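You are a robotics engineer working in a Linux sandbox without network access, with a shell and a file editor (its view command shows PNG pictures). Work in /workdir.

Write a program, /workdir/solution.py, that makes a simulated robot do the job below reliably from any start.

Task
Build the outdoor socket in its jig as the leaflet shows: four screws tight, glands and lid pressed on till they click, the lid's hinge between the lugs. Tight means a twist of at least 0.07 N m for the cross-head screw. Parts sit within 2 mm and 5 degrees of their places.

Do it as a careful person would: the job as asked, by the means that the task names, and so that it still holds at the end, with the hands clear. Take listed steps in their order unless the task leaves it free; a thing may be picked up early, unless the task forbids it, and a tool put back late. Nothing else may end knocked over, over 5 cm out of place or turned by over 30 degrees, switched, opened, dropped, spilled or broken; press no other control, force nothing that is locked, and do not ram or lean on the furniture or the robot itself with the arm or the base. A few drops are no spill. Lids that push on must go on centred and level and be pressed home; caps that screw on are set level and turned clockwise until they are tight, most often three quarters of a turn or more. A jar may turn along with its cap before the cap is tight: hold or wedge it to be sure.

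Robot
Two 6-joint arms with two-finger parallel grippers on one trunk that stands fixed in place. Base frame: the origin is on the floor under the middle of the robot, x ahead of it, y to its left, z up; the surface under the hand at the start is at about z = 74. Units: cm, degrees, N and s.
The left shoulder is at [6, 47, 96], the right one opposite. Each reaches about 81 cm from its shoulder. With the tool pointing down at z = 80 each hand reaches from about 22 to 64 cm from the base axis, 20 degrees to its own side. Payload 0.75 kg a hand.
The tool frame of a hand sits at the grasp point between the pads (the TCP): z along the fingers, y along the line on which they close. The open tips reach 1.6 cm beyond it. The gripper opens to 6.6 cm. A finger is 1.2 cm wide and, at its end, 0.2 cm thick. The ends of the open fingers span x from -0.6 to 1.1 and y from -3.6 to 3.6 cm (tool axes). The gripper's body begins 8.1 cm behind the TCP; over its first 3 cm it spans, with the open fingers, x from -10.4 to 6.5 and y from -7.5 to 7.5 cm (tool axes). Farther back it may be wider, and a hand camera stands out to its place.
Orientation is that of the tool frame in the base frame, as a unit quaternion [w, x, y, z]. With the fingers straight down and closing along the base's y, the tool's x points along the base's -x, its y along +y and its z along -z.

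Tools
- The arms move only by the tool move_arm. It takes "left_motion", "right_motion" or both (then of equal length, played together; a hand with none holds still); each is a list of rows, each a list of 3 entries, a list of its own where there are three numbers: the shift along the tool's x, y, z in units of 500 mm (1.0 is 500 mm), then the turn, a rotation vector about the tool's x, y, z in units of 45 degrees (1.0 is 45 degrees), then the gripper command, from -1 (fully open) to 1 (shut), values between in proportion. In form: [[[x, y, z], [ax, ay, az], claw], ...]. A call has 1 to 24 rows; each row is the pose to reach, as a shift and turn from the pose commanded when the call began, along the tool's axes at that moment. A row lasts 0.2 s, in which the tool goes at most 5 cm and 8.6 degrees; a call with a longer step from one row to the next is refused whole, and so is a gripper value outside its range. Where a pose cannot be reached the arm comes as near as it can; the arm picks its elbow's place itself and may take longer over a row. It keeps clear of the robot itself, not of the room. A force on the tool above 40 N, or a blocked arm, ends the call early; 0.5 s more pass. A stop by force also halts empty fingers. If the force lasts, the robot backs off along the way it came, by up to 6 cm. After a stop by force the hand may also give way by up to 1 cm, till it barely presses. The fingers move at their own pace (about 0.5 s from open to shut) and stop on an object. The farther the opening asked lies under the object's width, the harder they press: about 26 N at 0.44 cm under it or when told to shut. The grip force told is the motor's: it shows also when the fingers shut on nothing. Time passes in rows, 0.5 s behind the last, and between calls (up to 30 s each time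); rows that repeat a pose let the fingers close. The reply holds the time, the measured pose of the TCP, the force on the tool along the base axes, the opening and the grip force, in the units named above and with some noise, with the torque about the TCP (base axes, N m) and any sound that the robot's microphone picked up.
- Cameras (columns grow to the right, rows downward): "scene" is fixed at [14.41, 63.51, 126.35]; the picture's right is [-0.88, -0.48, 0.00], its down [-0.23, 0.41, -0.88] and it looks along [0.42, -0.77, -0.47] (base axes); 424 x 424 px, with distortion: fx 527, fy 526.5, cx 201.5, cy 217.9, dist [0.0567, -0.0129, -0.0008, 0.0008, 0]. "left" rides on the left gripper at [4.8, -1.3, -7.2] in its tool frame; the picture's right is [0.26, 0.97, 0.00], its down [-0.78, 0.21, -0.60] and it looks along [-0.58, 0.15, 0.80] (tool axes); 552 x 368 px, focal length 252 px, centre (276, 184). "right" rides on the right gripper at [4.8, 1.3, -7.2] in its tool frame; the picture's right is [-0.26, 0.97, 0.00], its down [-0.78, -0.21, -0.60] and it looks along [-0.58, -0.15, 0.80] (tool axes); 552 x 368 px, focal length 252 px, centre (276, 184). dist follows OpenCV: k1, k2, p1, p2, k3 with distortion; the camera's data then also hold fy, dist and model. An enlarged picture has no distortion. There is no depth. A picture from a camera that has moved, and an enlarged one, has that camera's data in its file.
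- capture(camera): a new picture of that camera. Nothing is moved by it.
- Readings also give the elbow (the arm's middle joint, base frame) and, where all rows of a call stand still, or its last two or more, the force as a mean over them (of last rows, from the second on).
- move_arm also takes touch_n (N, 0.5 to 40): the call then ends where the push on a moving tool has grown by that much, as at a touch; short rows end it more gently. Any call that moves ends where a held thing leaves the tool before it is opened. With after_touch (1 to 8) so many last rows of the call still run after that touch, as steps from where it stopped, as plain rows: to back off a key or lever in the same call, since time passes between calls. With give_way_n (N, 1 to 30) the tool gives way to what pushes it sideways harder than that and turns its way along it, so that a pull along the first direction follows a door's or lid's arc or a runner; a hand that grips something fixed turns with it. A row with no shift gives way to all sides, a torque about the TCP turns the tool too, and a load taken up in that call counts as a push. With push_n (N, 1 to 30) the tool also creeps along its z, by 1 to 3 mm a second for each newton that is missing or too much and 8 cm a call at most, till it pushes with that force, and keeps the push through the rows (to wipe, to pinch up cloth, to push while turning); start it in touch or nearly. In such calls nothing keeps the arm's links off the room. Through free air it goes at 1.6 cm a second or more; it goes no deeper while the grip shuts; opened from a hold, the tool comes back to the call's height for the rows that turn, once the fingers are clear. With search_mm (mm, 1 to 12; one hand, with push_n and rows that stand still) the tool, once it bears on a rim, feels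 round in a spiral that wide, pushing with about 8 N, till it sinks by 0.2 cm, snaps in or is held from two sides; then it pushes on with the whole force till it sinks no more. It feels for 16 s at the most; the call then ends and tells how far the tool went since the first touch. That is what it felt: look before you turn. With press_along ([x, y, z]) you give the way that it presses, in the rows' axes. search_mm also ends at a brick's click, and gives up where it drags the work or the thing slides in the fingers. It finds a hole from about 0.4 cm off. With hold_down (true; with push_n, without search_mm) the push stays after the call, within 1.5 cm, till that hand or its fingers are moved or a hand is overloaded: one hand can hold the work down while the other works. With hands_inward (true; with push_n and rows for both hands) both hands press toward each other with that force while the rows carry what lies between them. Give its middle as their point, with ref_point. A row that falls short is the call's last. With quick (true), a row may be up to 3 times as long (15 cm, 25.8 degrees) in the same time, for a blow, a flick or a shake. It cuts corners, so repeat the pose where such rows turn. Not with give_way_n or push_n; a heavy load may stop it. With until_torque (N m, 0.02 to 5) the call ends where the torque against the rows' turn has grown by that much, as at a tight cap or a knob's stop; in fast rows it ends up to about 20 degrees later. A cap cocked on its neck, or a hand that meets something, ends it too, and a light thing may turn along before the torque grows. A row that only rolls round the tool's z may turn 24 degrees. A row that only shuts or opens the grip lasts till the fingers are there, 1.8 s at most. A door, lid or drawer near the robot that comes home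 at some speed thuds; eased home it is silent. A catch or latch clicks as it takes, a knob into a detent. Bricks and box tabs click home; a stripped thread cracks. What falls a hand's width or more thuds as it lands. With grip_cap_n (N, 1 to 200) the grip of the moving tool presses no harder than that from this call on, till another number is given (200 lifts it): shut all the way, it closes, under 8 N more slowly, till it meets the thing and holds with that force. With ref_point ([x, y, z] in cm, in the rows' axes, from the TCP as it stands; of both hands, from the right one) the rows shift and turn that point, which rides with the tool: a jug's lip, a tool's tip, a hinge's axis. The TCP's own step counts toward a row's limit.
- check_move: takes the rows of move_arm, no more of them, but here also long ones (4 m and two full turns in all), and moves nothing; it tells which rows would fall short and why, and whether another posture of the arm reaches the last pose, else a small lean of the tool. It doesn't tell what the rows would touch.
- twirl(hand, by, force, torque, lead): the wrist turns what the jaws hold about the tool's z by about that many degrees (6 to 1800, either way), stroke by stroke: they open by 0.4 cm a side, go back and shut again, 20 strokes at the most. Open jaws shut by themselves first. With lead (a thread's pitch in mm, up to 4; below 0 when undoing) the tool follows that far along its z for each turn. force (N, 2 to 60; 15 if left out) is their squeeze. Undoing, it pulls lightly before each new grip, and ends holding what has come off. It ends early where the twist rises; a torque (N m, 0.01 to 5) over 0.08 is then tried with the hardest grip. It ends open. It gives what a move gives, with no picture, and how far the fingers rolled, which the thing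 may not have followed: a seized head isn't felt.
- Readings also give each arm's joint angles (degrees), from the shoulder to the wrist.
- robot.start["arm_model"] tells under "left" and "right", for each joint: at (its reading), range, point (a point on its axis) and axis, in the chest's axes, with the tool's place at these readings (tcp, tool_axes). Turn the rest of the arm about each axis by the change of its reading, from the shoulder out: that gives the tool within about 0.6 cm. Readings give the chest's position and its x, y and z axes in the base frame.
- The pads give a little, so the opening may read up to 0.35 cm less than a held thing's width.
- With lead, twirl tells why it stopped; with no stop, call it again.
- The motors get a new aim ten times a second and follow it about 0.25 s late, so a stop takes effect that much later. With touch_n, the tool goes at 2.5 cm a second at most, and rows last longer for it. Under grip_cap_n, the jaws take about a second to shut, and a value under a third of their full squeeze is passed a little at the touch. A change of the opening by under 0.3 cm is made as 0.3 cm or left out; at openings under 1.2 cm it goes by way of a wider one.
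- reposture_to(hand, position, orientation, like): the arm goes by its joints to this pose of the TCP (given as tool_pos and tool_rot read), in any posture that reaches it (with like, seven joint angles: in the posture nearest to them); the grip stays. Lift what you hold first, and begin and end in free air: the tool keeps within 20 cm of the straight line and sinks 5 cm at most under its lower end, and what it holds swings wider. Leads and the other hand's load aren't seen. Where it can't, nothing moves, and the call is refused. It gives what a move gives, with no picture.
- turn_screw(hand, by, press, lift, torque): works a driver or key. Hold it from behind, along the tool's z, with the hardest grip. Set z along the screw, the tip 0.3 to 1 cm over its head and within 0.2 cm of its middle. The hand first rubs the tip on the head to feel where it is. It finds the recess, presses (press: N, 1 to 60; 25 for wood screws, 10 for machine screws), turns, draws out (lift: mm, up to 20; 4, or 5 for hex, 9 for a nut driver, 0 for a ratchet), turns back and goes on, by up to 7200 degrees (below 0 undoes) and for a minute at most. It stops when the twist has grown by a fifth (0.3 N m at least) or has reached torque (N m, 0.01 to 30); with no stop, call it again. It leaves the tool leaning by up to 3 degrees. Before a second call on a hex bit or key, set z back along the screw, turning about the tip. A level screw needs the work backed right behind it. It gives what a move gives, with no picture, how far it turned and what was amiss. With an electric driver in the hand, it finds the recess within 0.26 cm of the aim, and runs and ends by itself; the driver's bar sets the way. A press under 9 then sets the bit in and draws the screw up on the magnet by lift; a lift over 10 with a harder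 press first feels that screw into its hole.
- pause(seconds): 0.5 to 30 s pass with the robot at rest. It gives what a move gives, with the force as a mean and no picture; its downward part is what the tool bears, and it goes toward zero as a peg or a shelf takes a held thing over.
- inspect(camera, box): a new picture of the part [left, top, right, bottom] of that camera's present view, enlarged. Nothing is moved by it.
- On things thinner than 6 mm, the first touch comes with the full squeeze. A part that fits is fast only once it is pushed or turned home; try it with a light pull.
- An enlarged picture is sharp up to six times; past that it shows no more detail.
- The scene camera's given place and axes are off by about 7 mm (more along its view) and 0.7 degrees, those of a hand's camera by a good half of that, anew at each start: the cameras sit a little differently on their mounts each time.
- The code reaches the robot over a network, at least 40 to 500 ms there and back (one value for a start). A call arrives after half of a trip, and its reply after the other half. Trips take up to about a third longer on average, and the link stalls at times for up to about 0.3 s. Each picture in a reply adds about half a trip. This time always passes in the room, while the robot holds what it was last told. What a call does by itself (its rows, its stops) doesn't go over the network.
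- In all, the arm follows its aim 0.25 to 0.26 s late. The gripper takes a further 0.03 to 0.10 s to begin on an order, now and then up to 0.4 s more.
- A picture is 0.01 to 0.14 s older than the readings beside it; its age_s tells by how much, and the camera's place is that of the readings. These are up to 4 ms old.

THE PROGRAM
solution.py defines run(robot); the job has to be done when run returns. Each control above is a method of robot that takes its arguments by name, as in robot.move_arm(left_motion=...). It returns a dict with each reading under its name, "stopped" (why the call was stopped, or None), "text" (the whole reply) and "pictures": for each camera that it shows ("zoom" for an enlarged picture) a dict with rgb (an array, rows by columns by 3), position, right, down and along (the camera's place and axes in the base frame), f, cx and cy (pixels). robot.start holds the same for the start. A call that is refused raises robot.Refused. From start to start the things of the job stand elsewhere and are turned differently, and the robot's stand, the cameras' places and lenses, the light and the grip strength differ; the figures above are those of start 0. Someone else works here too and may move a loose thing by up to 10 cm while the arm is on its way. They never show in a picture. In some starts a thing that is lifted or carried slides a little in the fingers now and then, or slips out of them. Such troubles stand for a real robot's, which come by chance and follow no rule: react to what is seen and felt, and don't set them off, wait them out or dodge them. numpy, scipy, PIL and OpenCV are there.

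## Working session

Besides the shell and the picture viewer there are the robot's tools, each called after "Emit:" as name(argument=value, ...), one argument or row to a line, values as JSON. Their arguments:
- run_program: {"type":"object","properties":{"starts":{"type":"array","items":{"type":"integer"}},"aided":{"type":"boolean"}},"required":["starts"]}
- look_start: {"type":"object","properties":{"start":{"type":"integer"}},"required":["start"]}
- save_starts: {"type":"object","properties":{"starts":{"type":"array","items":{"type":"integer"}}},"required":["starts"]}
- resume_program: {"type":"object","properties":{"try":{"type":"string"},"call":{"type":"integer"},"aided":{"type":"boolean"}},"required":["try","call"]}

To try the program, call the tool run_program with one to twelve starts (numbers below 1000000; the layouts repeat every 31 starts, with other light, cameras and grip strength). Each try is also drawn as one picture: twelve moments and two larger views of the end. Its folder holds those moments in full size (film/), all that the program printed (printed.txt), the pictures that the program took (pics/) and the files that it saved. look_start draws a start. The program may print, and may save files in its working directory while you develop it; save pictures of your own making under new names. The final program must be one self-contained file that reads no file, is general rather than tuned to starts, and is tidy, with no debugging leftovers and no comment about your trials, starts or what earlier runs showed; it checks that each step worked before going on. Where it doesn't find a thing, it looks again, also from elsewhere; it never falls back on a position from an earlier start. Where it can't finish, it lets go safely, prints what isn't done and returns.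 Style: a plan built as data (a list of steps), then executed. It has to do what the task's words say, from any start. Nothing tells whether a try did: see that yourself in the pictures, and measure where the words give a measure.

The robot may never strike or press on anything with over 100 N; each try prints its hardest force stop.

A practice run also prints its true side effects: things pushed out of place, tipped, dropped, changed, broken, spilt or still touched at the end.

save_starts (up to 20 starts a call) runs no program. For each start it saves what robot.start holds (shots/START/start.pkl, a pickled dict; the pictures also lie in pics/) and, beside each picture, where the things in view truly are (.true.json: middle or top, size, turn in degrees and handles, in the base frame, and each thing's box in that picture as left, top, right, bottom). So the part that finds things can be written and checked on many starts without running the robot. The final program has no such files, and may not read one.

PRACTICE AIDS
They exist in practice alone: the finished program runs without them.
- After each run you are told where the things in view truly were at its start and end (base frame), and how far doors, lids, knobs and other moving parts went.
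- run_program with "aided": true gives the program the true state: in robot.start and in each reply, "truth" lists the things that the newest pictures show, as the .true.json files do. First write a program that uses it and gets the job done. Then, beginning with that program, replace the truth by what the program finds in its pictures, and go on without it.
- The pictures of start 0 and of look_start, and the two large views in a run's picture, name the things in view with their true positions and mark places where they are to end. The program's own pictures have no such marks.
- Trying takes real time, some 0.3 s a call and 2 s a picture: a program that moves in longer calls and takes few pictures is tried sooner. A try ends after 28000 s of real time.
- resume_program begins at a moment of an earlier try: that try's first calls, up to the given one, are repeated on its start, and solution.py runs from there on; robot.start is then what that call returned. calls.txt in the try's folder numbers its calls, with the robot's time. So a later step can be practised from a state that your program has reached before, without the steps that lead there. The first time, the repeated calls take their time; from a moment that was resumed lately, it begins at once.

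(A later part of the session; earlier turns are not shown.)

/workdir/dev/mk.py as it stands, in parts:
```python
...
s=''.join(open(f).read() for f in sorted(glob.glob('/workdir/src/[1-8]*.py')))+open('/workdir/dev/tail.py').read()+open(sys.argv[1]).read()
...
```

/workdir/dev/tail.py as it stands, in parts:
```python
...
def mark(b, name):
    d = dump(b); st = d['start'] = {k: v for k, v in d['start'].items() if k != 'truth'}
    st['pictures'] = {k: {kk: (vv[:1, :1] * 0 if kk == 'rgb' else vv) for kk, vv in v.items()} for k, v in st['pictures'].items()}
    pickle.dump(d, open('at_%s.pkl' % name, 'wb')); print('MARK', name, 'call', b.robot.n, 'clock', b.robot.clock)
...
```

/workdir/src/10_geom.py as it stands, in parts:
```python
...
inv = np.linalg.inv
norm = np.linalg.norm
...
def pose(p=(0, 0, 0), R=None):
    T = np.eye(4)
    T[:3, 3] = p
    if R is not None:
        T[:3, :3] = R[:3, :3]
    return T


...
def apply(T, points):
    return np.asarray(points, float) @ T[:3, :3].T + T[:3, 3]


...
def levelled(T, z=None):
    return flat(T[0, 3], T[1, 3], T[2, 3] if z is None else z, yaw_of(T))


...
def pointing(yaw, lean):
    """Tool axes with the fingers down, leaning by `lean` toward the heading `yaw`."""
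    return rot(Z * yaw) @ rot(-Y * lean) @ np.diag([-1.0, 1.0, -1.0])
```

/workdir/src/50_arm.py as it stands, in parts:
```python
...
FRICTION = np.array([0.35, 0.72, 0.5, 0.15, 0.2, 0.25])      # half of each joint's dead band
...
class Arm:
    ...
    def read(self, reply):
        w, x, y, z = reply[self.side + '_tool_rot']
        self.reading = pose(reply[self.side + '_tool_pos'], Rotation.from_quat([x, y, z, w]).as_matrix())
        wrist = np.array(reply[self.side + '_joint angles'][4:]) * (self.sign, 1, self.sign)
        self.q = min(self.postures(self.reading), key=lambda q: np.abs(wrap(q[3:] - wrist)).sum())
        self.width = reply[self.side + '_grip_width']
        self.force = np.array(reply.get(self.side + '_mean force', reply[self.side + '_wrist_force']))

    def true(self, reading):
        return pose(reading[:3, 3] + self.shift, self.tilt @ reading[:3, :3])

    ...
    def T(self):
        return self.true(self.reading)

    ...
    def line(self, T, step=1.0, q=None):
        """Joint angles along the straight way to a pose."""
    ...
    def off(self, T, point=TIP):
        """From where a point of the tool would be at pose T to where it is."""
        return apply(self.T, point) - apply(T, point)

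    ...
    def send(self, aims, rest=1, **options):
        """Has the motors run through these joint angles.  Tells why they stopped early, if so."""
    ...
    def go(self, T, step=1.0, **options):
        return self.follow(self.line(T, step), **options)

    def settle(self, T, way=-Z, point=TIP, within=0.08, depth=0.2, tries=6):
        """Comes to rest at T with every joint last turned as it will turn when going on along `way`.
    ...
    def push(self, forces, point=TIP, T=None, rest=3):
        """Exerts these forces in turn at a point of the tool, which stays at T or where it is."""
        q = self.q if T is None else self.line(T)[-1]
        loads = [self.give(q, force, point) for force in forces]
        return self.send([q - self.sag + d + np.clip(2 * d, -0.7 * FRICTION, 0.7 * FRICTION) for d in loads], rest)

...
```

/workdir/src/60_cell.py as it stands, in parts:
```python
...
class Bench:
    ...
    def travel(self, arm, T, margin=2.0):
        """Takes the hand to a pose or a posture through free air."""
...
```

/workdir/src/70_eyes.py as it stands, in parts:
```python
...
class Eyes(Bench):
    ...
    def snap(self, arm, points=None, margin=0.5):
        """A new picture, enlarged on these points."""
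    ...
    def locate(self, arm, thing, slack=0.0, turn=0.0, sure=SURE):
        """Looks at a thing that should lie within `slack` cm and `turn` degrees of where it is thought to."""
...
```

```bash
cd /workdir; cat dev/tail.py dev/mk.py dev/e6.py dev/e7.py dev/lib.py dev/v.py
```

```text
# ================================================================ DEV
import pickle, base64, zlib
np.set_printoptions(suppress=True, linewidth=200, precision=2)
class Counted:
    def __init__(s, robot, n=0):
        s._r, s.n, s.pics, s.truth, s.clock = robot, n, 0, None, 0
        s.start = robot.start
    def __getattr__(s, k):
        f = getattr(s._r, k)
        if k == 'Refused': return f
        def g(**a):
            s.n += 1
            r = f(**a)
            if k == 'inspect': s.pics += 1
            s.truth = r.get('truth', s.truth); s.clock = r.get('clock', s.clock)
            if k == 'check_move' and 'short' in r['text']: print('  [%d] CHECK' % s.n, r['text'][:400])
            if r.get('stopped'): print('  [%d] STOPPED' % s.n, r['stopped'])
            for l in r['text'].split('\n'):
                if any(w in l.lower() for w in ('sound', 'snap', 'click', 'thud', 'crack', 'heard', 'microphone')): print('  [%d] ' % s.n, l[:200])
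            return r
        return g
LOG = []
_match = Eyes.match
def _m(self, arm, pic, thing, guesses, reach, prior):
    fit = _match(self, arm, pic, thing, guesses, reach, prior)
    if pic.f > arm.lens.f * 1.001 or len(guesses) < 4:
        W = arm.T @ arm.camera @ fit.T; g = min(guesses, key=lambda g: norm(rotvec(inv(g) @ W)))
        print('  [%d p%d] %s sees %s %.2f n%d reach %.1f d' % (self.robot.n, self.robot.pics, arm.side[0], thing.name, fit.score, fit.count, reach), (W - g)[:3, 3], rotvec(W @ inv(g)).round(1))
        names = {id(t.shape): t.name for t in self.things}
        LOG.append(dict(n=self.robot.n, p=self.robot.pics, side=arm.side, name=thing.name, holds=[(h.name, T) for h, T in thing.holds], T=fit.T, score=fit.score, guesses=guesses, reach=reach, prior=prior,
                        others=[(names.get(id(s), round(arm.width, 2)), T) for s, T in self.around(arm, thing, guesses[0])],
                        cam=arm.T @ arm.camera, camera=arm.camera, q=arm.q, truth=self.robot.truth, shift=arm.shift.copy(), tilt=arm.tilt))
    return fit
Eyes.match = _m
def traced(cls, name, show):
    f = getattr(cls, name)
    def g(self, *a, **k):
        r = f(self, *a, **k); print('[%d] %s' % (self.robot.n, name), show(self, r, *a, **k)); return r
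    setattr(cls, name, g)
traced(Hands, 'plan', lambda s, r, p: (p.name, r[0].side, r[1].lean, apply(r[1].T, TIP), 'F' if r[1].flipped else 'n', r[2][:2, 3], round(yaw_of(r[2])), (r[2] @ r[1].T)[:3, 2], r[3]))
traced(Hands, 'pick', lambda s, r, arm, p, g: (r, arm.width, None if not r else untwist(g.T @ arm.grip)))
traced(Arm, 'jaws', lambda s, r, o, *a: (o, s.width))
traced(Arm, 'settle', lambda s, r, T, *a, **k: (s.off(T), rotvec(s.T @ inv(T))))
SET = []
_follow = Arm.follow
def _f(self, path, learn=0.6, rest=1, **o):
    sag, q0 = self.sag.copy(), self.q
    r = _follow(self, path, learn, rest, **o)
    if learn == 0.7: SET.append(dict(n=self.robot.n, side=self.side, path=path[-5:], q0=q0, q=self.q, sag=sag, way=self.way, off=self.off(self.tool(path[-1])), held=self.held and self.held.name))
    return r
Arm.follow = _f
def dump(b):
    idx = lambda t: None if t is None else b.things.index(t)
    return dict(n=b.robot.n, pics=b.robot.pics, start={k: v for k, v in b.robot.start.items()},
                arms=[{k: (idx(v) if k == 'held' else v) for k, v in a.__dict__.items() if k not in ('robot', 'lens')} for a in b.arms],
                things=[dict({k: v for k, v in t.__dict__.items() if k in ('T', 'fixed', 'height', 'done')}, holds=[(idx(h), T) for h, T in t.holds]) for t in b.things],
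                extra=getattr(b, 'extra', None))
def mark(b, name):
    d = dump(b); st = d['start'] = {k: v for k, v in d['start'].items() if k != 'truth'}
    st['pictures'] = {k: {kk: (vv[:1, :1] * 0 if kk == 'rgb' else vv) for kk, vv in v.items()} for k, v in st['pictures'].items()}
    pickle.dump(d, open('at_%s.pkl' % name, 'wb')); print('MARK', name, 'call', b.robot.n, 'clock', b.robot.clock)
def begin(cls, robot, state):
    if state is None: return cls(Counted(robot))
    d = pickle.loads(zlib.decompress(base64.b64decode(state)))
    r = Counted(robot, d['n']); r.start = d['start']
    for v in r.start['pictures'].values(): v['rgb'] = np.zeros((368, 552, 3), np.uint8)
    b = cls(r); b.extra = d['extra']
    for a, s in zip(b.arms, d['arms']):
        a.__dict__.update(s); a.held = None if s['held'] is None else b.things[s['held']]
    for t, s in zip(b.things, d['things']):
        t.__dict__.update(s); t.hold([(b.things[i], T) for i, T in s['holds']])
    return b
def tru(b, name):
    for t in b.robot.truth or []:
        if name in t['name']: print('  TRUTH', t['name'], t['centre'], 'yaw', wrap(t.get('yaw', 0) + 90), 'tilt', t.get('tilt'))
def run(robot):
    b = begin(Job, robot, STATE)
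    try: experiment(b)
    except Trouble as e: print('TROUBLE', e)
    finally:
        pickle.dump(LOG, open('log.pkl', 'wb')); pickle.dump(SET, open('set.pkl', 'wb')); mark(b, 'end')
def again(f, *a, n=3):
    for k in range(n):
        try: return f(*a)
        except Slipped as e: print('SLIP', e)
    raise Trouble('slips')
# usage: mk.py experiment.py [RUN_START mark]
import sys,glob,base64,zlib,pickle
s=''.join(open(f).read() for f in sorted(glob.glob('/workdir/src/[1-8]*.py')))+open('/workdir/dev/tail.py').read()+open(sys.argv[1]).read()
st=None
if len(sys.argv)>2:
    f=glob.glob('/workdir/runs/%s*/at_%s.pkl'%(sys.argv[2],sys.argv[3]))[0]; raw=open(f,'rb').read(); st=base64.b64encode(zlib.compress(raw)).decode(); print(f,'call',pickle.loads(raw)['n'])
open('/workdir/solution.py','w').write(s+'\nSTATE=%r\n'%st)
compile(open('/workdir/solution.py').read(),'s','exec')
def experiment(b):
    arm=b.take_driver(); tru(b,'electric'); b.snap(arm)
    b.regard(arm,0.15,2); mark(b,'driver')
    b.snap(arm,apply(arm.T@arm.grip,[[0,0,0]]),1.5)
    s=b.screws[0]; D=b.stance(arm,s.T[:3,3]); print(yaw_of(D))
    b.travel(arm,pose(Z*4)@D@inv(arm.grip)); print(arm.q)
    b.snap(arm); print(b.locate(arm,b.stand,1.0,8))
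    D=pose(s.T[:3,3],D)
    arm.settle(pose(Z*1)@D@inv(arm.grip),point=arm.grip[:3,3])
    b.locate(arm,b.stand,.2)
    b.snap(arm,apply(s.T,[[0,0,0]]),1.5); mark(b,'over')
def experiment(b):
    arm=b.right; s=b.screws[0]
    b.travel(b.left,pose((38,-9,82),pointing(-75,38)))
    b.locate(b.left,b.stand,1.0,8); b.locate(arm,b.stand,.2); b.locate(arm,s,.2)
    def pics():
        b.snap(arm,apply(s.T,[[0,0,0]]),1.5); b.snap(b.left,apply(s.T,[[0,0,0.5]]),2.0); tru(b,'shaft'); 
        print([t for t in b.robot.truth if 'shaft' in t['name'] or 'head screw' in t['name']][:3])
    arm.grip=arm.grip@pose((0.2,0,0)); point=arm.grip[:3,3]
    D=pose(s.T[:3,3],levelled(arm.T@arm.grip)); T=D@inv(arm.grip)
    arm.settle(pose(Z*.4)@T,point=point,within=0.05); pics()
    arm.feel(T,-Z,0.9,point,force=3,step=0.15); pics()
    arm.push([-Z*f for f in (3,4,5,6)],point); print(arm.off(T,point),arm.force); pics()
    arm.push([-Z*f for f in (4,2,0)],point)
    arm.go(pose(Z*2.5)@T,step=0.4); pics(); b.snap(b.left,apply(s.T,[[0,0,1.5]]),2.0);mark(b,'lifted')
import glob,sys
sys.path.insert(0,'/workdir/dev')
from u import save,mont,load,truth
import pickle,json,time
import os
for _f in sorted(glob.glob('/workdir/src/*.py')):
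    if os.path.basename(_f)<os.environ.get('UPTO','89'): exec(compile(open(_f).read(),_f,'exec'))
np.set_printoptions(suppress=True,linewidth=200,precision=3)
def picfile(run,i):
    f=glob.glob(f'/workdir/runs/{run:03d}_*/pics/{i:03d}_*.png')[0]
    d=json.load(open(f[:-3]+'json')); d['rgb']=cv2.imread(f)[...,::-1].copy(); return Picture(d)
def draw(pic,items,k=2,crop=True,gain=1.0):
    im=cv2.resize(np.clip(pic.rgb*float(gain),0,255).astype(np.uint8),None,fx=k,fy=k,interpolation=cv2.INTER_CUBIC); us=[]
    for i,(sh,T) in enumerate(items):
        o=Outline(pic,sh,T,[x for j,x in enumerate(items) if j!=i],3.0)
        if not len(o.P): continue
        u,n,off,w=o.search(pic,T,3); g=(w*np.exp(-.5*(off/1.)**2)).max(1)
        if i==0: us=u
        for p,q,sg in zip(u,g,o.signed):
            c=((0,255,0) if sg else (0,255,255)) if q>.3 else ((255,0,0) if sg else (255,0,255))
            x,y=np.round((p+.5)*k-.5).astype(int); im[max(y,0):y+2,max(x,0):x+2]=c
    if crop and len(us):
        a=np.maximum((us.min(0)-15)*k,0).astype(int); b=((us.max(0)+15)*k).astype(int); im=im[a[1]:b[1],a[0]:b[0]]
    return im
def tune(make,par,free,obs,iters=6,widths=(3,1.5,1),step=0.01,verbose=True,prior=None):
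    "obs: list of [pic,T,others]; refines poses and the shape's parameters together"
    for it in range(iters):
        wd=widths[min(it*len(widths)//iters,len(widths)-1)]
        sh=make(**par); H=np.eye(len(free))/0.3**2; b=np.zeros(len(free))
        shp=[make(**{**par,k:par[k]+step}) for k in free]; sc=[]
        from scipy.spatial import cKDTree
        for ob in obs:
            pic=ob[0]; f=refine(pic,sh,ob[1],ob[2],widths=(wd,),prior=prior); ob[1]=T=f.T; sc.append(f.score)
            o=Outline(pic,sh,T,ob[2],2.0); u,n,off,w=o.search(pic,T,int(2.5*wd+2))
            near=w*np.exp(-.5*(off/wd)**2); tot=near.sum(1); r=(near*off).sum(1)/np.maximum(tot,1e-9); W=tot/(tot+.25)
            J=o.slopes(pic,T,np.zeros(3)); K=[]
            for s2 in shp:
                o2=Outline(pic,s2,T,ob[2],2.0); u2,n2=o2.project(pic,T)
                dd,ii=cKDTree(np.c_[u2,n2*6]).query(np.c_[u,n*6])
                K.append(np.where(dd<2.5,np.sum((u2[ii]-u)*unit(n+n2[ii]),1)/step,0))
            K=np.array(K).T; A=(J.T*W)@J+(np.eye(6)*1e-3 if prior is None else prior); B=(J.T*W)@K; Ai=inv(A)
            H+=(K.T*W)@K-B.T@Ai@B; b+=(K.T*W)@r-B.T@Ai@((J.T*W)@r)
        d=np.linalg.solve(H,b)
        for k,x in zip(free,d): par[k]+=float(np.clip(x,-.15,.15))
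    if verbose: print({k:round(v,3) for k,v in par.items()},'\n sd',np.sqrt(np.diag(inv(H))),'\n scores',np.round(sc,2))
    return par
def rectify(pic,T,o,a,b,ra,rb,ppc=40,gain=1.,grid=1.):
    "plane o+a*s+b*t in the frame T (camera frame); s to the right, t upward"
    s=np.arange(ra[0],ra[1],1/ppc); t=np.arange(rb[1],rb[0],-1/ppc); S,Tt=np.meshgrid(s,t)
    u=pic.pixels(apply(T,np.array(o)+S[...,None]*np.array(a)+Tt[...,None]*np.array(b))).astype(np.float32)
    im=np.clip(cv2.remap(pic.rgb,u[...,0],u[...,1],cv2.INTER_CUBIC)*float(gain),0,255).astype(np.uint8)
    for x in np.arange(np.ceil(ra[0]/grid)*grid,ra[1],grid):
        i=int(round((x-ra[0])*ppc)); im[::4,min(i,im.shape[1]-1)]=(255,0,0) if abs(x)<1e-6 else (0,255,0); cv2.putText(im,f'{x:g}',(i+1,10),0,.35,(255,255,0))
    for y in np.arange(np.ceil(rb[0]/grid)*grid,rb[1],grid):
        j=int(round((rb[1]-y)*ppc)); im[min(j,im.shape[0]-1),::4]=(255,0,0) if abs(y)<1e-6 else (0,255,0); cv2.putText(im,f'{y:g}',(0,j-1),0,.35,(255,255,0))
    return im
def rundir(run): return glob.glob(f'/workdir/runs/{run}*')[0]
def zoom(run,p):
    f=[f for f in sorted(glob.glob(rundir(run)+'/pics/*_zoom.png'),key=lambda f:int(f.split('/')[-1].split('_')[0])) if '/000_' not in f]
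    n=pickle.load(open(rundir(run)+'/at_end.pkl','rb')).get('pics') or max(log(run))
    f=f[len(f)-n+p-1]
    d=json.load(open(f[:-3]+'json')); d['rgb']=cv2.imread(f)[...,::-1].copy(); return Picture(d)
SH={'jig':'JIG','stand':'STAND','electric driver':'DRIVER','box':'BOX','insert':'INSERT','lid':'LID','gasket':'GASKET','terminal strip':'STRIP','right gland':'GLAND','left gland':'GLAND','tool block':'BLOCK','gasket rest':'REST'}
def shape_of(n): return make_fingers(n) if not isinstance(n,str) else SCREW if 'screw' in n else globals()[SH[n]]
def log(run): return {e['p']:e for e in pickle.load(open(rundir(run)+'/log.pkl','rb'))}
def ob(run,p):
    e=log(run)[p]; return [zoom(run,p),e['T'],[(shape_of(n),T) for n,T in e['others']]]
class Rb: pass
def bench(run,markname='end',cls=None):
    d=pickle.load(open(rundir(run)+'/at_%s.pkl'%markname,'rb')); r=Rb(); r.start=d['start']; r.n=0
    for v in r.start['pictures'].values(): v['rgb']=np.zeros((368,552,3),np.uint8)
    b=(cls or Job)(r)
    for a,s in zip(b.arms,d['arms']):
        a.__dict__.update(s); a.held=None if s['held'] is None else b.things[s['held']]
    for t,s in zip(b.things,d['things']):
        t.__dict__.update(s); t.hold([(b.things[i],T) for i,T in s['holds']])
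    return b
def stand_at(b,e):
    arm=getattr(b,e['side']); arm.shift,arm.tilt,arm.q,arm.camera=e['shift'].copy(),e['tilt'],e['q'],e['camera']
    T=e['cam']@inv(e['camera']); arm.reading=pose(T[:3,3]-arm.shift,arm.tilt.T@T[:3,:3]); return arm

def look_of(e):
    sh=shape_of(e['name']); H=e.get('holds',[])
    return Shape(sh.solids+[s.moved(T) for n,T in H for s in shape_of(n).solids],sh.marks+[s.moved(T) for n,T in H for s in shape_of(n).marks])
def why(b,part,poses,seated,arms=None,show=25):
    rows=[]
    for arm in arms or b.arms:
      for T in poses:
        for g in part.grips:
            drop,lift,op=(g.drop,part.lift,g.loose) if seated else (0,3.,g.opening)
            q=arm.solve(T@pose(Z*drop)@g.T,np.array([0,0,0,0,60,0]),spare=2)
            if q is None: continue
            ab=arm.solve(T@pose(Z*lift)@g.T,q,spare=2)
            B=b.balls(arm,q,op,False); gaps={t.name:round(float(b.room(B,[t],False)),2) for t in b.placed(part)}; gaps['table']=round(float(b.room(B,[],False)),2)
            k=min(gaps,key=gaps.get)
            if gaps[k]>=gaps['table']: k='table/back'
            rows.append((min(gaps.values()),arm.side[0],g.lean,'F' if g.flipped else 'n',(T@g.T)[:3,2].round(2),(T@g.T)[:3,1].round(2),k,q.round(0),None if ab is None else round(np.abs(ab-q).max())))
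    for r in sorted(rows,key=lambda r:-r[0])[:show]: print(*r)
# usage: v.py RUN ncol scale p.. (suffix r = raw)
import sys; sys.path.insert(0,'/workdir/dev')
from lib import *
run=sys.argv[1]; L=log(run); ims=[]; k=float(sys.argv[3])
for a in sys.argv[4:]:
    p=int(a.rstrip('r')); pic=zoom(run,p)
    if a.endswith('r') or p not in L: im=pic.rgb.copy()
    else:
        o=ob(run,p); sh=look_of(L[p])
        im=pic.rgb.copy(); O=Outline(pic,sh,o[1],o[2],4.0)
        if len(O.P):
            u,n,off,w=O.search(pic,o[1],3); g=(w*np.exp(-.5*(off/1.2)**2)).max(1)
            for q,v,sg in zip(u,g,O.signed):
                x,y=np.round(q).astype(int); im[max(y,0):y+2,max(x,0):x+2]=((0,255,0) if sg else (0,255,255)) if v>.3 else ((255,0,0) if sg else (255,0,255))
    if k!=1: im=cv2.resize(im,None,fx=k,fy=k,interpolation=cv2.INTER_AREA if k<1 else cv2.INTER_CUBIC)
    cv2.putText(im,a,(2,12),0,.45,(255,255,0),1); ims.append(im)
save('/tmp/a.png',mont(ims,int(sys.argv[2])))
```

```bash
cd /workdir; ls runs | tail -5; cat runs/033*/printed.txt | tail -50; cat runs/033*/calls.txt | tail -32; ls runs/033*/ runs/033*/pics | tail -40
```

```text
029_start18
030_start18
031_start18
032_start18
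033_start18
  [420 p1] l sees stand 0.92 n126 reach 3.8 d [-0.07 -0.81  0.1 ] [-0.8  0.9 -2.5]
  [421 p2] r sees stand 0.69 n185 reach 0.4 d [-0.16  0.62  0.01] [-0.3 -0.   1.9]
  [422 p3] r sees screw 1 0.69 n73 reach 0.4 d [-0.01 -0.02 -0.21] [-0. -0. -0.]
[428] settle (array([ 0.03, -0.01,  0.  ]), array([-0.06,  0.04, -0.17]))
  TRUTH electric cross screwdriver shaft [41.4, -23.5, 81.3] yaw 90.0 tilt None
[{'name': 'cross-head screw', 'centre': [41.5, -23.4, 75.2], 'size': [0.9, 0.9, 2.0], 'yaw': 96.0, 'tilt': 0, 'foot_top_z': [74.2, 76.2]}, {'name': 'cross-head screw', 'centre': [41.9, -27.0, 75.2], 'size': [0.9, 0.9, 2.0], 'yaw': 96.0, 'tilt': 0, 'foot_top_z': [74.2, 76.2]}, {'name': 'electric cross screwdriver shaft', 'centre': [41.4, -23.5, 81.3], 'moves': 'turns', 'axis': [-0.01, 0.0, 1.0], 'pivot': [41.4, -23.5, 76.4], 'now': -0.3, 'shut_open': [0.0, 360.0]}]
   feel left 0.25 short 0.23 [0.09 0.02 0.23] [0.  0.4 0. ]
   feel left 0.10 short 0.09 [0.08 0.04 0.09] [0.1 0.4 0.2]
   feel left -0.05 short -0.00 [ 0.16  0.09 -0.  ] [0.2 0.9 0.9]
   feel left -0.20 short -0.00 [ 0.18  0.12 -0.  ] [0.  0.8 1.1]
   feel left -0.35 short -0.03 [ 0.27  0.11 -0.03] [-1.5  0.7  3.9]
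  TRUTH electric cross screwdriver shaft [41.6, -23.4, 80.9] yaw 90.0 tilt None
[{'name': 'cross-head screw', 'centre': [41.6, -23.4, 75.2], 'size': [0.9, 0.9, 2.0], 'yaw': 97.0, 'tilt': 6, 'foot_top_z': [74.1, 76.2]}, {'name': 'cross-head screw', 'centre': [41.9, -27.0, 75.2], 'size': [0.9, 0.9, 2.0], 'yaw': 96.0, 'tilt': 0, 'foot_top_z': [74.2, 76.2]}, {'name': 'electric cross screwdriver shaft', 'centre': [41.6, -23.4, 80.9], 'moves': 'turns', 'axis': [-0.01, 0.0, 1.0], 'pivot': [41.7, -23.4, 76.0], 'now': -0.3, 'shut_open': [0.0, 360.0]}]
[ 0.26  0.1  -0.12] [-0.68  0.39  4.42]
  TRUTH electric cross screwdriver shaft [41.6, -23.4, 80.8] yaw 90.0 tilt None
[{'name': 'cross-head screw', 'centre': [41.6, -23.4, 75.2], 'size': [0.9, 0.9, 2.0], 'yaw': 25.0, 'tilt': 4, 'foot_top_z': [74.2, 76.2]}, {'name': 'cross-head screw', 'centre': [41.9, -27.0, 75.2], 'size': [0.9, 0.9, 2.0], 'yaw': 96.0, 'tilt': 0, 'foot_top_z': [74.2, 76.2]}, {'name': 'electric cross screwdriver shaft', 'centre': [41.6, -23.4, 80.8], 'moves': 'turns', 'axis': [-0.01, 0.0, 1.0], 'pivot': [41.6, -23.4, 75.9], 'now': -136.6, 'shut_open': [0.0, 360.0]}]
  TRUTH electric cross screwdriver shaft [41.3, -23.5, 83.3] yaw 90.0 tilt None
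[{'name': 'cross-head screw', 'centre': [41.6, -23.4, 75.2], 'size': [0.9, 0.9, 2.0], 'yaw': -152.0, 'tilt': 0, 'foot_top_z': [74.2, 76.2]}, {'name': 'cross-head screw', 'centre': [41.9, -27.0, 75.2], 'size': [0.9, 0.9, 2.0], 'yaw': 96.0, 'tilt': 0, 'foot_top_z': [74.2, 76.2]}, {'name': 'electric cross screwdriver shaft', 'centre': [41.3, -23.5, 83.3], 'moves': 'turns', 'axis': [-0.01, 0.0, 1.0], 'pivot': [41.3, -23.5, 78.4], 'now': -311.6, 'shut_open': [0.0, 360.0]}]
MARK lifted call 445 clock 728.6
MARK end call 445 clock 728.6
414 689.2 s move_arm
415 689.4 s inspect
416 689.6 s inspect
417 691.0 s check_move
418 694.4 s move_arm
419 697.8 s move_arm
420 698.0 s inspect
421 698.5 s inspect
422 698.8 s inspect
423 701.4 s move_arm
424 703.9 s move_arm
425 706.4 s move_arm
426 708.9 s move_arm
427 711.5 s move_arm
428 714.0 s move_arm
429 714.2 s inspect
430 714.5 s inspect
431 715.9 s move_arm
432 717.2 s move_arm
433 718.5 s move_arm
434 719.8 s move_arm
435 721.1 s move_arm
436 721.2 s inspect
437 721.5 s inspect
438 723.6 s move_arm
439 723.8 s inspect
440 724.1 s inspect
441 726.1 s move_arm
442 728.6 s move_arm
443 728.8 s inspect
444 729.0 s inspect
445 729.3 s inspect
runs/033_start18/:
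at_end.pkl
at_lifted.pkl
calls.txt
film
film.png
log.pkl
pics
printed.txt
set.pkl
solution.py

runs/033_start18/pics:
471_zoom.json
471_zoom.png
475_zoom.json
475_zoom.png
476_zoom.json
476_zoom.png
477_zoom.json
477_zoom.png
484_zoom.json
484_zoom.png
485_zoom.json
485_zoom.png
491_zoom.json
491_zoom.png
492_zoom.json
492_zoom.png
495_zoom.json
495_zoom.png
496_zoom.json
496_zoom.png
499_zoom.json
499_zoom.png
500_zoom.json
500_zoom.png
501_zoom.json
501_zoom.png
```

```bash
cd /workdir; cat runs/014*/printed.txt | head -80; ls runs | head -60
```

```text
[  52.94  -58.76   99.27 -102.46   60.8   -48.93] [  40.02  -38.68   81.87 -114.8    52.53  -42.23]
4.18 [ 60.96 -19.85  90.85] [-2.2 -0.9  1.2]
4 [ 61.07 -19.92  90.85] [2.  1.4 9.5] None []
8 [ 61.08 -19.93  90.85] [ 0.9  1.7 10.2] None []
12 [ 60.97 -19.95  90.86] [ 1.6 -1.  14.2] None []
16 [ 60.92 -19.96  90.86] [ 2.1  0.5 18.3] None []
20 [ 60.94 -19.99  90.86] [ 2.4  1.3 20.6] None []
25 [ 60.93 -19.99  90.85] [ 1.2  1.  29.3] None []
0 [ 60.91 -19.84  90.85] [-0.5 -0.3 -0.5] None []
[ 60.47 -19.86  99.09] [ 0.6  0.6 -4.1] 4.18 [] [-0.44  1.8   0.66  0.52 -0.53 -0.07]
003_start10
004_start15
005_start15
006_start15
007_start15
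008_start0
008_start1
008_start28
009_start0
009_start28
010_start0
011_start0
012_start0
013_start0
014_start0
015_start0
016_start1
016_start28
016_start5
016_start9
017_start0
018_start0
019_start0
020_start0
021_start0
022_start0
023_start18
024_start18
025_start18
026_start18
027_start18
028_start18
029_start18
030_start18
031_start18
032_start18
033_start18
```

```bash
cd /workdir; export OMP_NUM_THREADS=1 OPENBLAS_NUM_THREADS=1; python3 dev/v.py 033 3 1 4r 6r 8r 5r 7r 9r
```

```text
(no output)
```

View /tmp/a.png

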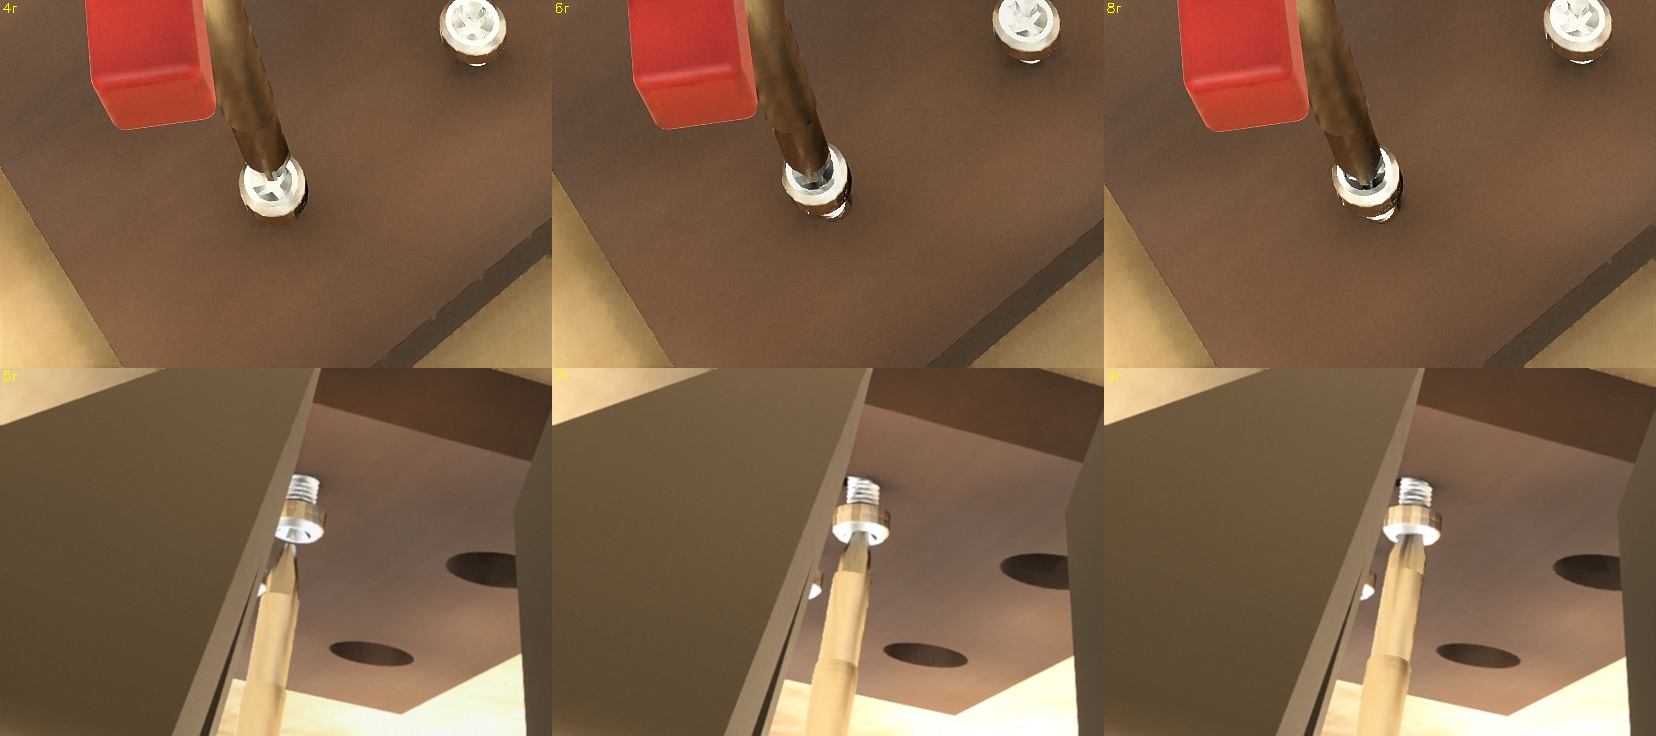

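```bash
cd /workdir; export OMP_NUM_THREADS=1 OPENBLAS_NUM_THREADS=1; cat > dev/e8.py <<'E'
def experiment(b):
    arm=b.right; s=b.screws[0]
    b.travel(b.left,pose((38,-9,82),pointing(-75,38)))
    b.locate(b.left,b.stand,1.0,8); b.locate(arm,b.stand,.2); b.locate(arm,s,.2)
    def pics(own=False):
        if own: b.snap(arm,apply(s.T,[[0,0,0]]),1.5)
        b.snap(b.left,apply(s.T,[[0,0,0.8]]),2.0)
        t=b.robot.truth
        sc=min((x for x in t if 'head screw' in x['name']),key=lambda x:norm(np.subtract(x['centre'][:2],s.T[:2,3])))
        sh=[x for x in t if 'shaft' in x['name']]
        print('   screw',sc['centre'],sc['yaw'],sc['tilt'],'tip',sh and (sh[0]['pivot'],sh[0]['now']),'off',arm.off(T,point),'F',arm.force)
    arm.grip=arm.grip@pose((0.2,0,0)); point=arm.grip[:3,3]
    D=pose(s.T[:3,3],levelled(arm.T@arm.grip)); T=pose((-0.03,0.03,0))@D@inv(arm.grip)
    arm.settle(pose(Z*.4)@T,point=point,within=0.05); pics(True); mark(b,'aligned')
    arm.settle(pose(Z*.0)@T,point=point,within=0.05,tries=1); pics()
    for f in (2,4,6):
        arm.push([-Z*f*k for k in (0.7,0.85,1)],point,pose(-Z*0.05)@T); pics()
    for f in (3,0):
        arm.push([-Z*f],point); pics()
    here=arm.T
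    for h in (0.3,0.6,1.0,1.6,2.4):
        arm.go(pose(Z*h)@here,step=0.15,rest=2); pics()
    mark(b,'lifted')
E
python3 dev/mk.py dev/e8.py 032 over
```

```text
/workdir/runs/032_start18/at_over.pkl call 416
```

Emit:
resume_program(
  try="032_start18",
  call=416,
  aided=true,
)

```text
start 18: the program ran to its end; ended at 727 s after 31 calls; force stops 0; side effects: os rack power is still touched; picture: runs/034_start18/film.png
truly, at the start (base frame, cm): large socket box middle [41.2, 9.0, 76.5], turned 131.0 degrees; terminal strip middle [38.4, -3.5, 74.7], turned 76.0 degrees; large gasket middle [44.5, 32.6, 75.4], turned -95.0 degrees; large socket insert middle [36.5, -11.1, 76.2], turned 169.0 degrees; large cable gland middle [45.9, -25.0, 75.5], turned 96.0 degrees; large cable gland middle [46.6, -32.2, 75.5], turned 96.0 degrees; cross-head screw middle [41.6, -23.6, 75.2], turned 96.0 degrees; cross-head screw middle [41.9, -27.2, 75.2], turned 96.0 degrees; large socket lid middle [46.6, 22.0, 74.6], turned 105.0 degrees; electric cross screwdriver middle [60.5, -20.8, 89.9], turned -88.0 degrees; way bar (green end pushed in: it drives in; red: o middle [60.0, -20.8, 84.8], slid to 0.5 (shut -0.5, open 0.5); screw stand middle [44.3, -28.9, 74.6], turned -84.0 degrees; cross screwdriver middle [60.8, -29.1, 84.1], turned -88.0 degrees; electric cross screwdriver shaft middle [60.5, -20.8, 79.5], turned to -0.0 degrees (shut 0.0, open 360.0); tool block middle [60.7, -25.0, 77.5], turned -88.0 degrees; gasket rest middle [44.5, 32.6, 74.6], turned -95.0 degrees
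truly, at the end (base frame, cm): large socket box middle [50.5, -5.0, 77.9], turned 90.0 degrees; large gasket middle [50.4, -5.0, 80.5], turned -180.0 degrees; large socket insert middle [50.5, -5.0, 79.9], turned -90.0 degrees; large cable gland middle [50.5, -1.7, 77.3], turned 180.0 degrees; large cable gland middle [50.5, -8.2, 77.3], turned 0.0 degrees; cross-head screw middle [41.7, -23.5, 75.2], turned 167.0 degrees; cross-head screw middle [42.0, -27.0, 75.2], turned 96.0 degrees; large socket lid middle [46.6, 22.0, 74.6], turned 105.0 degrees; electric cross screwdriver middle [41.2, -23.5, 93.5], turned -113.0 degrees; way bar (green end pushed in: it drives in; red: o middle [40.8, -23.3, 88.4], slid to 0.5 (shut -0.5, open 0.5); electric cross screwdriver shaft middle [41.3, -23.5, 83.1], turned to -353.1 degrees (shut 0.0, open 360.0); screw stand middle [44.4, -28.7, 74.6], turned -84.0 degrees; cross screwdriver middle [60.7, -29.2, 84.1], turned -86.0 degrees; tool block middle [60.4, -25.1, 77.5], turned -86.0 degrees; outdoor socket leaflet middle [78.7, 6.7, 87.3], turned -91.0 degrees; gasket rest middle [44.5, 32.6, 74.6], turned -95.0 degrees
truly, parts that move: way bar (green end pushed in: it drives in; red: o slides from -5 (shut) to 5 (open) mm: 5 at the start, 5 to 5 on the way, 5 at the end; electric cross screwdriver shaft turns from 0 (shut) to 360 (open) degrees: -0 at the start, -353.1 to -0 on the way, -353.1 at the end
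  [420 p1] l sees stand 0.91 n118 reach 3.8 d [-0.07 -0.81  0.12] [-0.8  0.9 -2.5]
  [421 p2] r sees stand 0.73 n185 reach 0.4 d [-0.16  0.62 -0.  ] [-0.2 -0.1  1.9]
  [422 p3] r sees screw 1 0.70 n73 reach 0.4 d [-0.   -0.01 -0.21] [-0. -0. -0.]
[423] settle (array([0.03, 0.01, 0.08]), array([-0.15,  0.12,  0.07]))
   screw [41.5, -23.4, 75.2] 96.0 0 tip ([41.4, -23.5, 76.5], -0.3) off [ 0.   -0.03  0.48] F [-0.63 -1.79 -2.44]
MARK aligned call 425 clock 701.1
[426] settle (array([-0.02,  0.09,  0.18]), array([ 0.21, -0.28,  0.3 ]))
   screw [41.8, -23.3, 75.2] 96.0 3 tip ([41.5, -23.3, 76.2], -0.3) off [0.06 0.14 0.18] F [-2.69 -1.51  1.01]
   screw [41.8, -23.4, 75.2] 96.0 1 tip ([41.4, -23.4, 76.1], -0.3) off [0.02 0.07 0.14] F [-0.72 -0.54  2.86]
   screw [41.7, -23.4, 75.2] 92.0 10 tip ([41.5, -23.5, 76.0], -38.0) off [ 0.07  0.04 -0.01] F [1.15 0.49 3.5 ]
   screw [41.6, -23.5, 75.2] -22.0 9 tip ([41.5, -23.5, 75.9], -187.7) off [ 0.03 -0.03 -0.11] F [0.86 0.52 4.46]
   screw [41.6, -23.5, 75.2] 172.0 8 tip ([41.5, -23.4, 75.9], -353.1) off [ 0.05  0.06 -0.11] F [-0.38  0.5   2.85]
   screw [41.6, -23.5, 75.2] 170.0 7 tip ([41.5, -23.4, 75.9], -353.1) off [ 0.05  0.07 -0.1 ] F [-0.09 -0.23 -0.84]
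   screw [41.7, -23.5, 75.2] 167.0 1 tip ([41.6, -23.3, 76.2], -353.1) off [0.15 0.16 0.19] F [ 0.29  1.06 -4.88]
   screw [41.7, -23.5, 75.2] 167.0 0 tip ([41.5, -23.5, 76.4], -353.1) off [0.01 0.   0.41] F [ 0.61  2.05 -4.88]
   screw [41.7, -23.5, 75.2] 167.0 0 tip ([41.5, -23.5, 76.8], -353.1) off [ 0.04 -0.    0.84] F [-0.17 -0.07 -5.05]
   screw [41.7, -23.5, 75.2] 167.0 0 tip ([41.5, -23.4, 77.5], -353.1) off [0.13 0.1  1.48] F [-0.13 -0.44 -5.38]
   screw [41.7, -23.5, 75.2] 167.0 0 tip ([41.4, -23.6, 78.2], -353.1) off [ 0.02 -0.11  2.27] F [ 0.83  1.92 -4.82]
MARK lifted call 447 clock 726.2
MARK end call 447 clock 726.2
```

```bash
cd /workdir; export OMP_NUM_THREADS=1 OPENBLAS_NUM_THREADS=1; cat > dev/e9.py <<'E'
def experiment(b):
    arm=b.right; s=b.screws[0]
    point=arm.grip[:3,3]; T=arm.T
    def pics(own=False):
        if own: b.snap(arm,apply(s.T,[[0,0,0]]),1.5)
        b.snap(b.left,apply(s.T,[[0,0,0.8]]),2.0)
        t=b.robot.truth
        sc=min((x for x in t if 'head screw' in x['name']),key=lambda x:norm(np.subtract(x['centre'][:2],s.T[:2,3])))
        sh=[x for x in t if 'shaft' in x['name']]
        print('   screw',sc['centre'],sc['yaw'],sc['tilt'],'tip',sh and (sh[0]['pivot'],sh[0]['now']),'off',arm.off(T,point),'F',arm.force)
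    try:
        r=b.robot.turn_screw(hand='right',by=90,press=5,lift=20); print(r['text']); arm.read(r)
    except b.robot.Refused as e: print('REFUSED',e)
    pics(True)
E
python3 dev/mk.py dev/e9.py 034 aligned
```

```text
/workdir/runs/034_start18/at_aligned.pkl call 425
```

Emit:
resume_program(
  try="034_start18",
  call=425,
  aided=true,
)

```text
start 18: the program ran to its end; ended at 718 s after 3 calls; force stops 0; side effects: os rack power is still touched; picture: runs/035_start18/film.png
truly, at the start (base frame, cm): large socket box middle [41.2, 9.0, 76.5], turned 131.0 degrees; terminal strip middle [38.4, -3.5, 74.7], turned 76.0 degrees; large gasket middle [44.5, 32.6, 75.4], turned -95.0 degrees; large socket insert middle [36.5, -11.1, 76.2], turned 169.0 degrees; large cable gland middle [45.9, -25.0, 75.5], turned 96.0 degrees; large cable gland middle [46.6, -32.2, 75.5], turned 96.0 degrees; cross-head screw middle [41.6, -23.6, 75.2], turned 96.0 degrees; cross-head screw middle [41.9, -27.2, 75.2], turned 96.0 degrees; large socket lid middle [46.6, 22.0, 74.6], turned 105.0 degrees; electric cross screwdriver middle [60.5, -20.8, 89.9], turned -88.0 degrees; way bar (green end pushed in: it drives in; red: o middle [60.0, -20.8, 84.8], slid to 0.5 (shut -0.5, open 0.5); screw stand middle [44.3, -28.9, 74.6], turned -84.0 degrees; cross screwdriver middle [60.8, -29.1, 84.1], turned -88.0 degrees; electric cross screwdriver shaft middle [60.5, -20.8, 79.5], turned to -0.0 degrees (shut 0.0, open 360.0); tool block middle [60.7, -25.0, 77.5], turned -88.0 degrees; gasket rest middle [44.5, 32.6, 74.6], turned -95.0 degrees
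truly, at the end (base frame, cm): large socket box middle [50.5, -5.0, 77.9], turned 90.0 degrees; large socket insert middle [50.5, -5.0, 79.9], turned -90.0 degrees; large cable gland middle [50.5, -1.7, 77.3], turned 180.0 degrees; cross-head screw middle [41.5, -23.4, 75.2], turned 96.0 degrees; cross-head screw middle [41.9, -27.0, 75.2], turned 96.0 degrees; large socket lid middle [46.6, 22.0, 74.6], turned 105.0 degrees; electric cross screwdriver middle [48.6, -26.1, 90.6], turned -113.0 degrees; way bar (green end pushed in: it drives in; red: o middle [48.2, -25.9, 85.5], slid to 0.5 (shut -0.5, open 0.5); electric cross screwdriver shaft middle [48.7, -26.0, 80.2], turned to -0.3 degrees (shut 0.0, open 360.0); cross screwdriver middle [60.7, -29.2, 84.1], turned -86.0 degrees; screw stand middle [44.3, -28.7, 74.6], turned -84.0 degrees; tool block middle [60.4, -25.1, 77.5], turned -86.0 degrees; outdoor socket leaflet middle [78.7, 6.7, 87.3], turned -91.0 degrees; gasket rest middle [44.5, 32.6, 74.6], turned -95.0 degrees
truly, parts that move: way bar (green end pushed in: it drives in; red: o slides from -5 (shut) to 5 (open) mm: 5 at the start, 5 to 5 on the way, 5 at the end; electric cross screwdriver shaft turns from 0 (shut) to 360 (open) degrees: -0 at the start, -0.3 to -0 on the way, -0.3 at the end
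  [426] STOPPED no touch within 4 cm
clock: 717.7
left_tool_pos: [38.08, -9.21, 81.27]
left_tool_rot: [0.247, 0.577, 0.755, -0.19]
left_wrist_force: [-0.9, 0.6, 0.2]
left_mean force: [-0.97, 1.63, 0.57]
left_moment: [0.02, 0.01, -0.02]
left_grip_width: 1.54
left_finger_force: 0.0
left_joint angles: [57.1, 49.3, 0.0, 67.7, 21.5, 29.7, -33.2]
left_elbow: [20.5, 24.6, 110.99]
right_tool_pos: [47.19, -24.32, 90.68]
right_tool_rot: [0.101, 0.74, -0.149, 0.648]
right_wrist_force: [-1.3, -0.8, -2.9]
right_mean force: [-1.22, -1.2, -2.1]
right_moment: [0.03, 0.03, -0.04]
right_grip_width: 4.18
right_finger_force: 22.9
right_joint angles: [52.5, 31.4, 0.0, 115.2, -100.1, 73.9, -30.7]
right_elbow: [18.6, -30.6, 118.5]
chest position: [-0.0, -0.01, 96.01]
chest axes: [[1.0, 0.0, -0.0001], [0.0, 1.0, 0.0], [0.0001, 0.0, 1.0]]
turned: 0.0
stopped: no touch within 4 cm
   screw [41.5, -23.4, 75.2] 96.0 0 tip ([48.8, -26.0, 75.3], -0.3) off [ 7.35 -2.48 -1.15] F [-1.22 -1.2  -2.1 ]
MARK end call 428 clock 717.7
```

```bash
cd /workdir; export OMP_NUM_THREADS=1 OPENBLAS_NUM_THREADS=1
cat > dev/e10.py <<'E'
def experiment(b):
    arm=b.right; s=b.screws[0]
    point=arm.grip[:3,3]
    def pics(own=False):
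        if own: b.snap(arm,apply(s.T,[[0,0,0]]),1.5)
        b.snap(b.left,apply(s.T,[[0,0,0.8]]),2.0)
        t=b.robot.truth
        sc=min((x for x in t if 'head screw' in x['name']),key=lambda x:norm(np.subtract(x['centre'][:2],s.T[:2,3])))
        sh=[x for x in t if 'shaft' in x['name']]
        print('   screw',sc['centre'],sc['yaw'],sc['tilt'],'tip',sh and (sh[0]['pivot'],sh[0]['now']),'off',arm.off(T,point),'F',arm.force)
    D=pose(s.T[:3,3],levelled(arm.T@arm.grip)); T=pose((0.2,0.03,0.2))@D@inv(arm.grip)
    arm.settle(pose(Z*.3)@T,point=point,within=0.04); pics(True)
    for h in (0.1,-0.1,-0.25,-0.35,-0.45):
        q=arm.line(pose(Z*h)@T)[-1]; arm.send([q+arm.way*FRICTION-arm.sag],rest=3); pics()
    b.snap(arm,apply(s.T,[[0,0,0]]),1.5)
    b.robot.pause(seconds=2)
    here=arm.T
    for h in (0.15,0.3,0.6,1.0,2.0):
        arm.go(pose(Z*h)@here,step=0.1,rest=2); pics()
    mark(b,'lifted')
E
python3 dev/mk.py dev/e10.py 034 lifted
```

```text
/workdir/runs/034_start18/at_lifted.pkl call 447
```

Emit:
resume_program(
  try="034_start18",
  call=447,
  aided=true,
)

```text
start 18: the program ran to its end; ended at 768 s after 30 calls; force stops 0; side effects: os rack power is still touched; picture: runs/036_start18/film.png
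truly, at the start (base frame, cm): large socket box middle [41.2, 9.0, 76.5], turned 131.0 degrees; terminal strip middle [38.4, -3.5, 74.7], turned 76.0 degrees; large gasket middle [44.5, 32.6, 75.4], turned -95.0 degrees; large socket insert middle [36.5, -11.1, 76.2], turned 169.0 degrees; large cable gland middle [45.9, -25.0, 75.5], turned 96.0 degrees; large cable gland middle [46.6, -32.2, 75.5], turned 96.0 degrees; cross-head screw middle [41.6, -23.6, 75.2], turned 96.0 degrees; cross-head screw middle [41.9, -27.2, 75.2], turned 96.0 degrees; large socket lid middle [46.6, 22.0, 74.6], turned 105.0 degrees; electric cross screwdriver middle [60.5, -20.8, 89.9], turned -88.0 degrees; way bar (green end pushed in: it drives in; red: o middle [60.0, -20.8, 84.8], slid to 0.5 (shut -0.5, open 0.5); screw stand middle [44.3, -28.9, 74.6], turned -84.0 degrees; cross screwdriver middle [60.8, -29.1, 84.1], turned -88.0 degrees; electric cross screwdriver shaft middle [60.5, -20.8, 79.5], turned to -0.0 degrees (shut 0.0, open 360.0); tool block middle [60.7, -25.0, 77.5], turned -88.0 degrees; gasket rest middle [44.5, 32.6, 74.6], turned -95.0 degrees
truly, at the end (base frame, cm): large socket box middle [50.5, -5.0, 77.9], turned 90.0 degrees; large gasket middle [50.4, -5.0, 80.5], turned -180.0 degrees; large socket insert middle [50.5, -5.0, 79.9], turned -90.0 degrees; large cable gland middle [50.5, -1.7, 77.3], turned 180.0 degrees; large cable gland middle [50.5, -8.2, 77.3], turned 0.0 degrees; cross-head screw middle [41.6, -23.5, 75.2], turned 164.0 degrees; cross-head screw middle [42.0, -27.1, 75.2], turned 96.0 degrees; large socket lid middle [46.6, 22.0, 74.6], turned 105.0 degrees; electric cross screwdriver middle [41.6, -23.5, 93.1], turned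 -114.0 degrees; way bar (green end pushed in: it drives in; red: o middle [41.1, -23.3, 88.1], slid to 0.5 (shut -0.5, open 0.5); electric cross screwdriver shaft middle [41.7, -23.5, 82.7], turned to -353.1 degrees (shut 0.0, open 360.0); screw stand middle [44.4, -28.7, 74.6], turned -84.0 degrees; cross screwdriver middle [60.7, -29.2, 84.1], turned -86.0 degrees; tool block middle [60.4, -25.1, 77.5], turned -86.0 degrees; gasket rest middle [44.5, 32.6, 74.6], turned -95.0 degrees; outdoor socket leaflet middle [78.7, 6.7, 87.3], turned -91.0 degrees
truly, parts that move: way bar (green end pushed in: it drives in; red: o slides from -5 (shut) to 5 (open) mm: 5 at the start, 5 to 5 on the way, 5 at the end; electric cross screwdriver shaft turns from 0 (shut) to 360 (open) degrees: -0 at the start, -353.1 to -0 on the way, -353.1 at the end
[453] settle (array([ 0.05, -0.05,  0.04]), array([-0.02, -0.15,  0.14]))
   screw [41.7, -23.5, 75.2] 167.0 0 tip ([41.8, -23.5, 76.5], -353.1) off [ 0.09 -0.06  0.34] F [-1.05 -1.19 -2.05]
   screw [41.7, -23.5, 75.2] 167.0 0 tip ([41.8, -23.5, 76.3], -353.1) off [0.11 0.01 0.11] F [-0.82 -1.84 -2.28]
   screw [41.7, -23.5, 75.2] 167.0 0 tip ([41.8, -23.5, 76.2], -353.1) off [0.11 0.02 0.05] F [-0.26 -1.64 -2.02]
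   screw [41.7, -23.5, 75.2] 167.0 0 tip ([41.8, -23.5, 76.0], -353.1) off [ 0.1  -0.04 -0.12] F [-0.6  -1.36 -2.04]
   screw [41.7, -23.5, 75.2] 166.0 2 tip ([41.8, -23.5, 76.0], -353.1) off [ 0.1  -0.01 -0.22] F [-0.6  -1.03 -2.02]
   screw [41.7, -23.5, 75.2] 166.0 2 tip ([41.8, -23.5, 75.9], -353.1) off [ 0.12 -0.06 -0.3 ] F [-0.77 -0.79 -1.73]
   screw [41.7, -23.5, 75.2] 164.0 4 tip ([41.8, -23.5, 75.9], -353.1) off [ 0.13 -0.09 -0.27] F [ 0.77  0.79 -5.52]
   screw [41.6, -23.5, 75.2] 164.0 8 tip ([41.7, -23.7, 76.1], -353.1) off [ 0.02 -0.21 -0.05] F [ 0.73  1.91 -5.3 ]
   screw [41.6, -23.5, 75.2] 164.0 8 tip ([41.8, -23.5, 76.5], -353.1) off [ 0.12 -0.01  0.29] F [ 0.07 -0.07 -4.78]
   screw [41.6, -23.5, 75.2] 164.0 8 tip ([41.7, -23.7, 76.8], -353.1) off [ 0.01 -0.21  0.59] F [ 0.55  1.81 -5.19]
   screw [41.6, -23.5, 75.2] 164.0 8 tip ([41.7, -23.5, 77.8], -353.1) off [ 0.07 -0.04  1.63] F [-0.04  0.03 -4.97]
MARK lifted call 477 clock 768.0
MARK end call 477 clock 768.0
```

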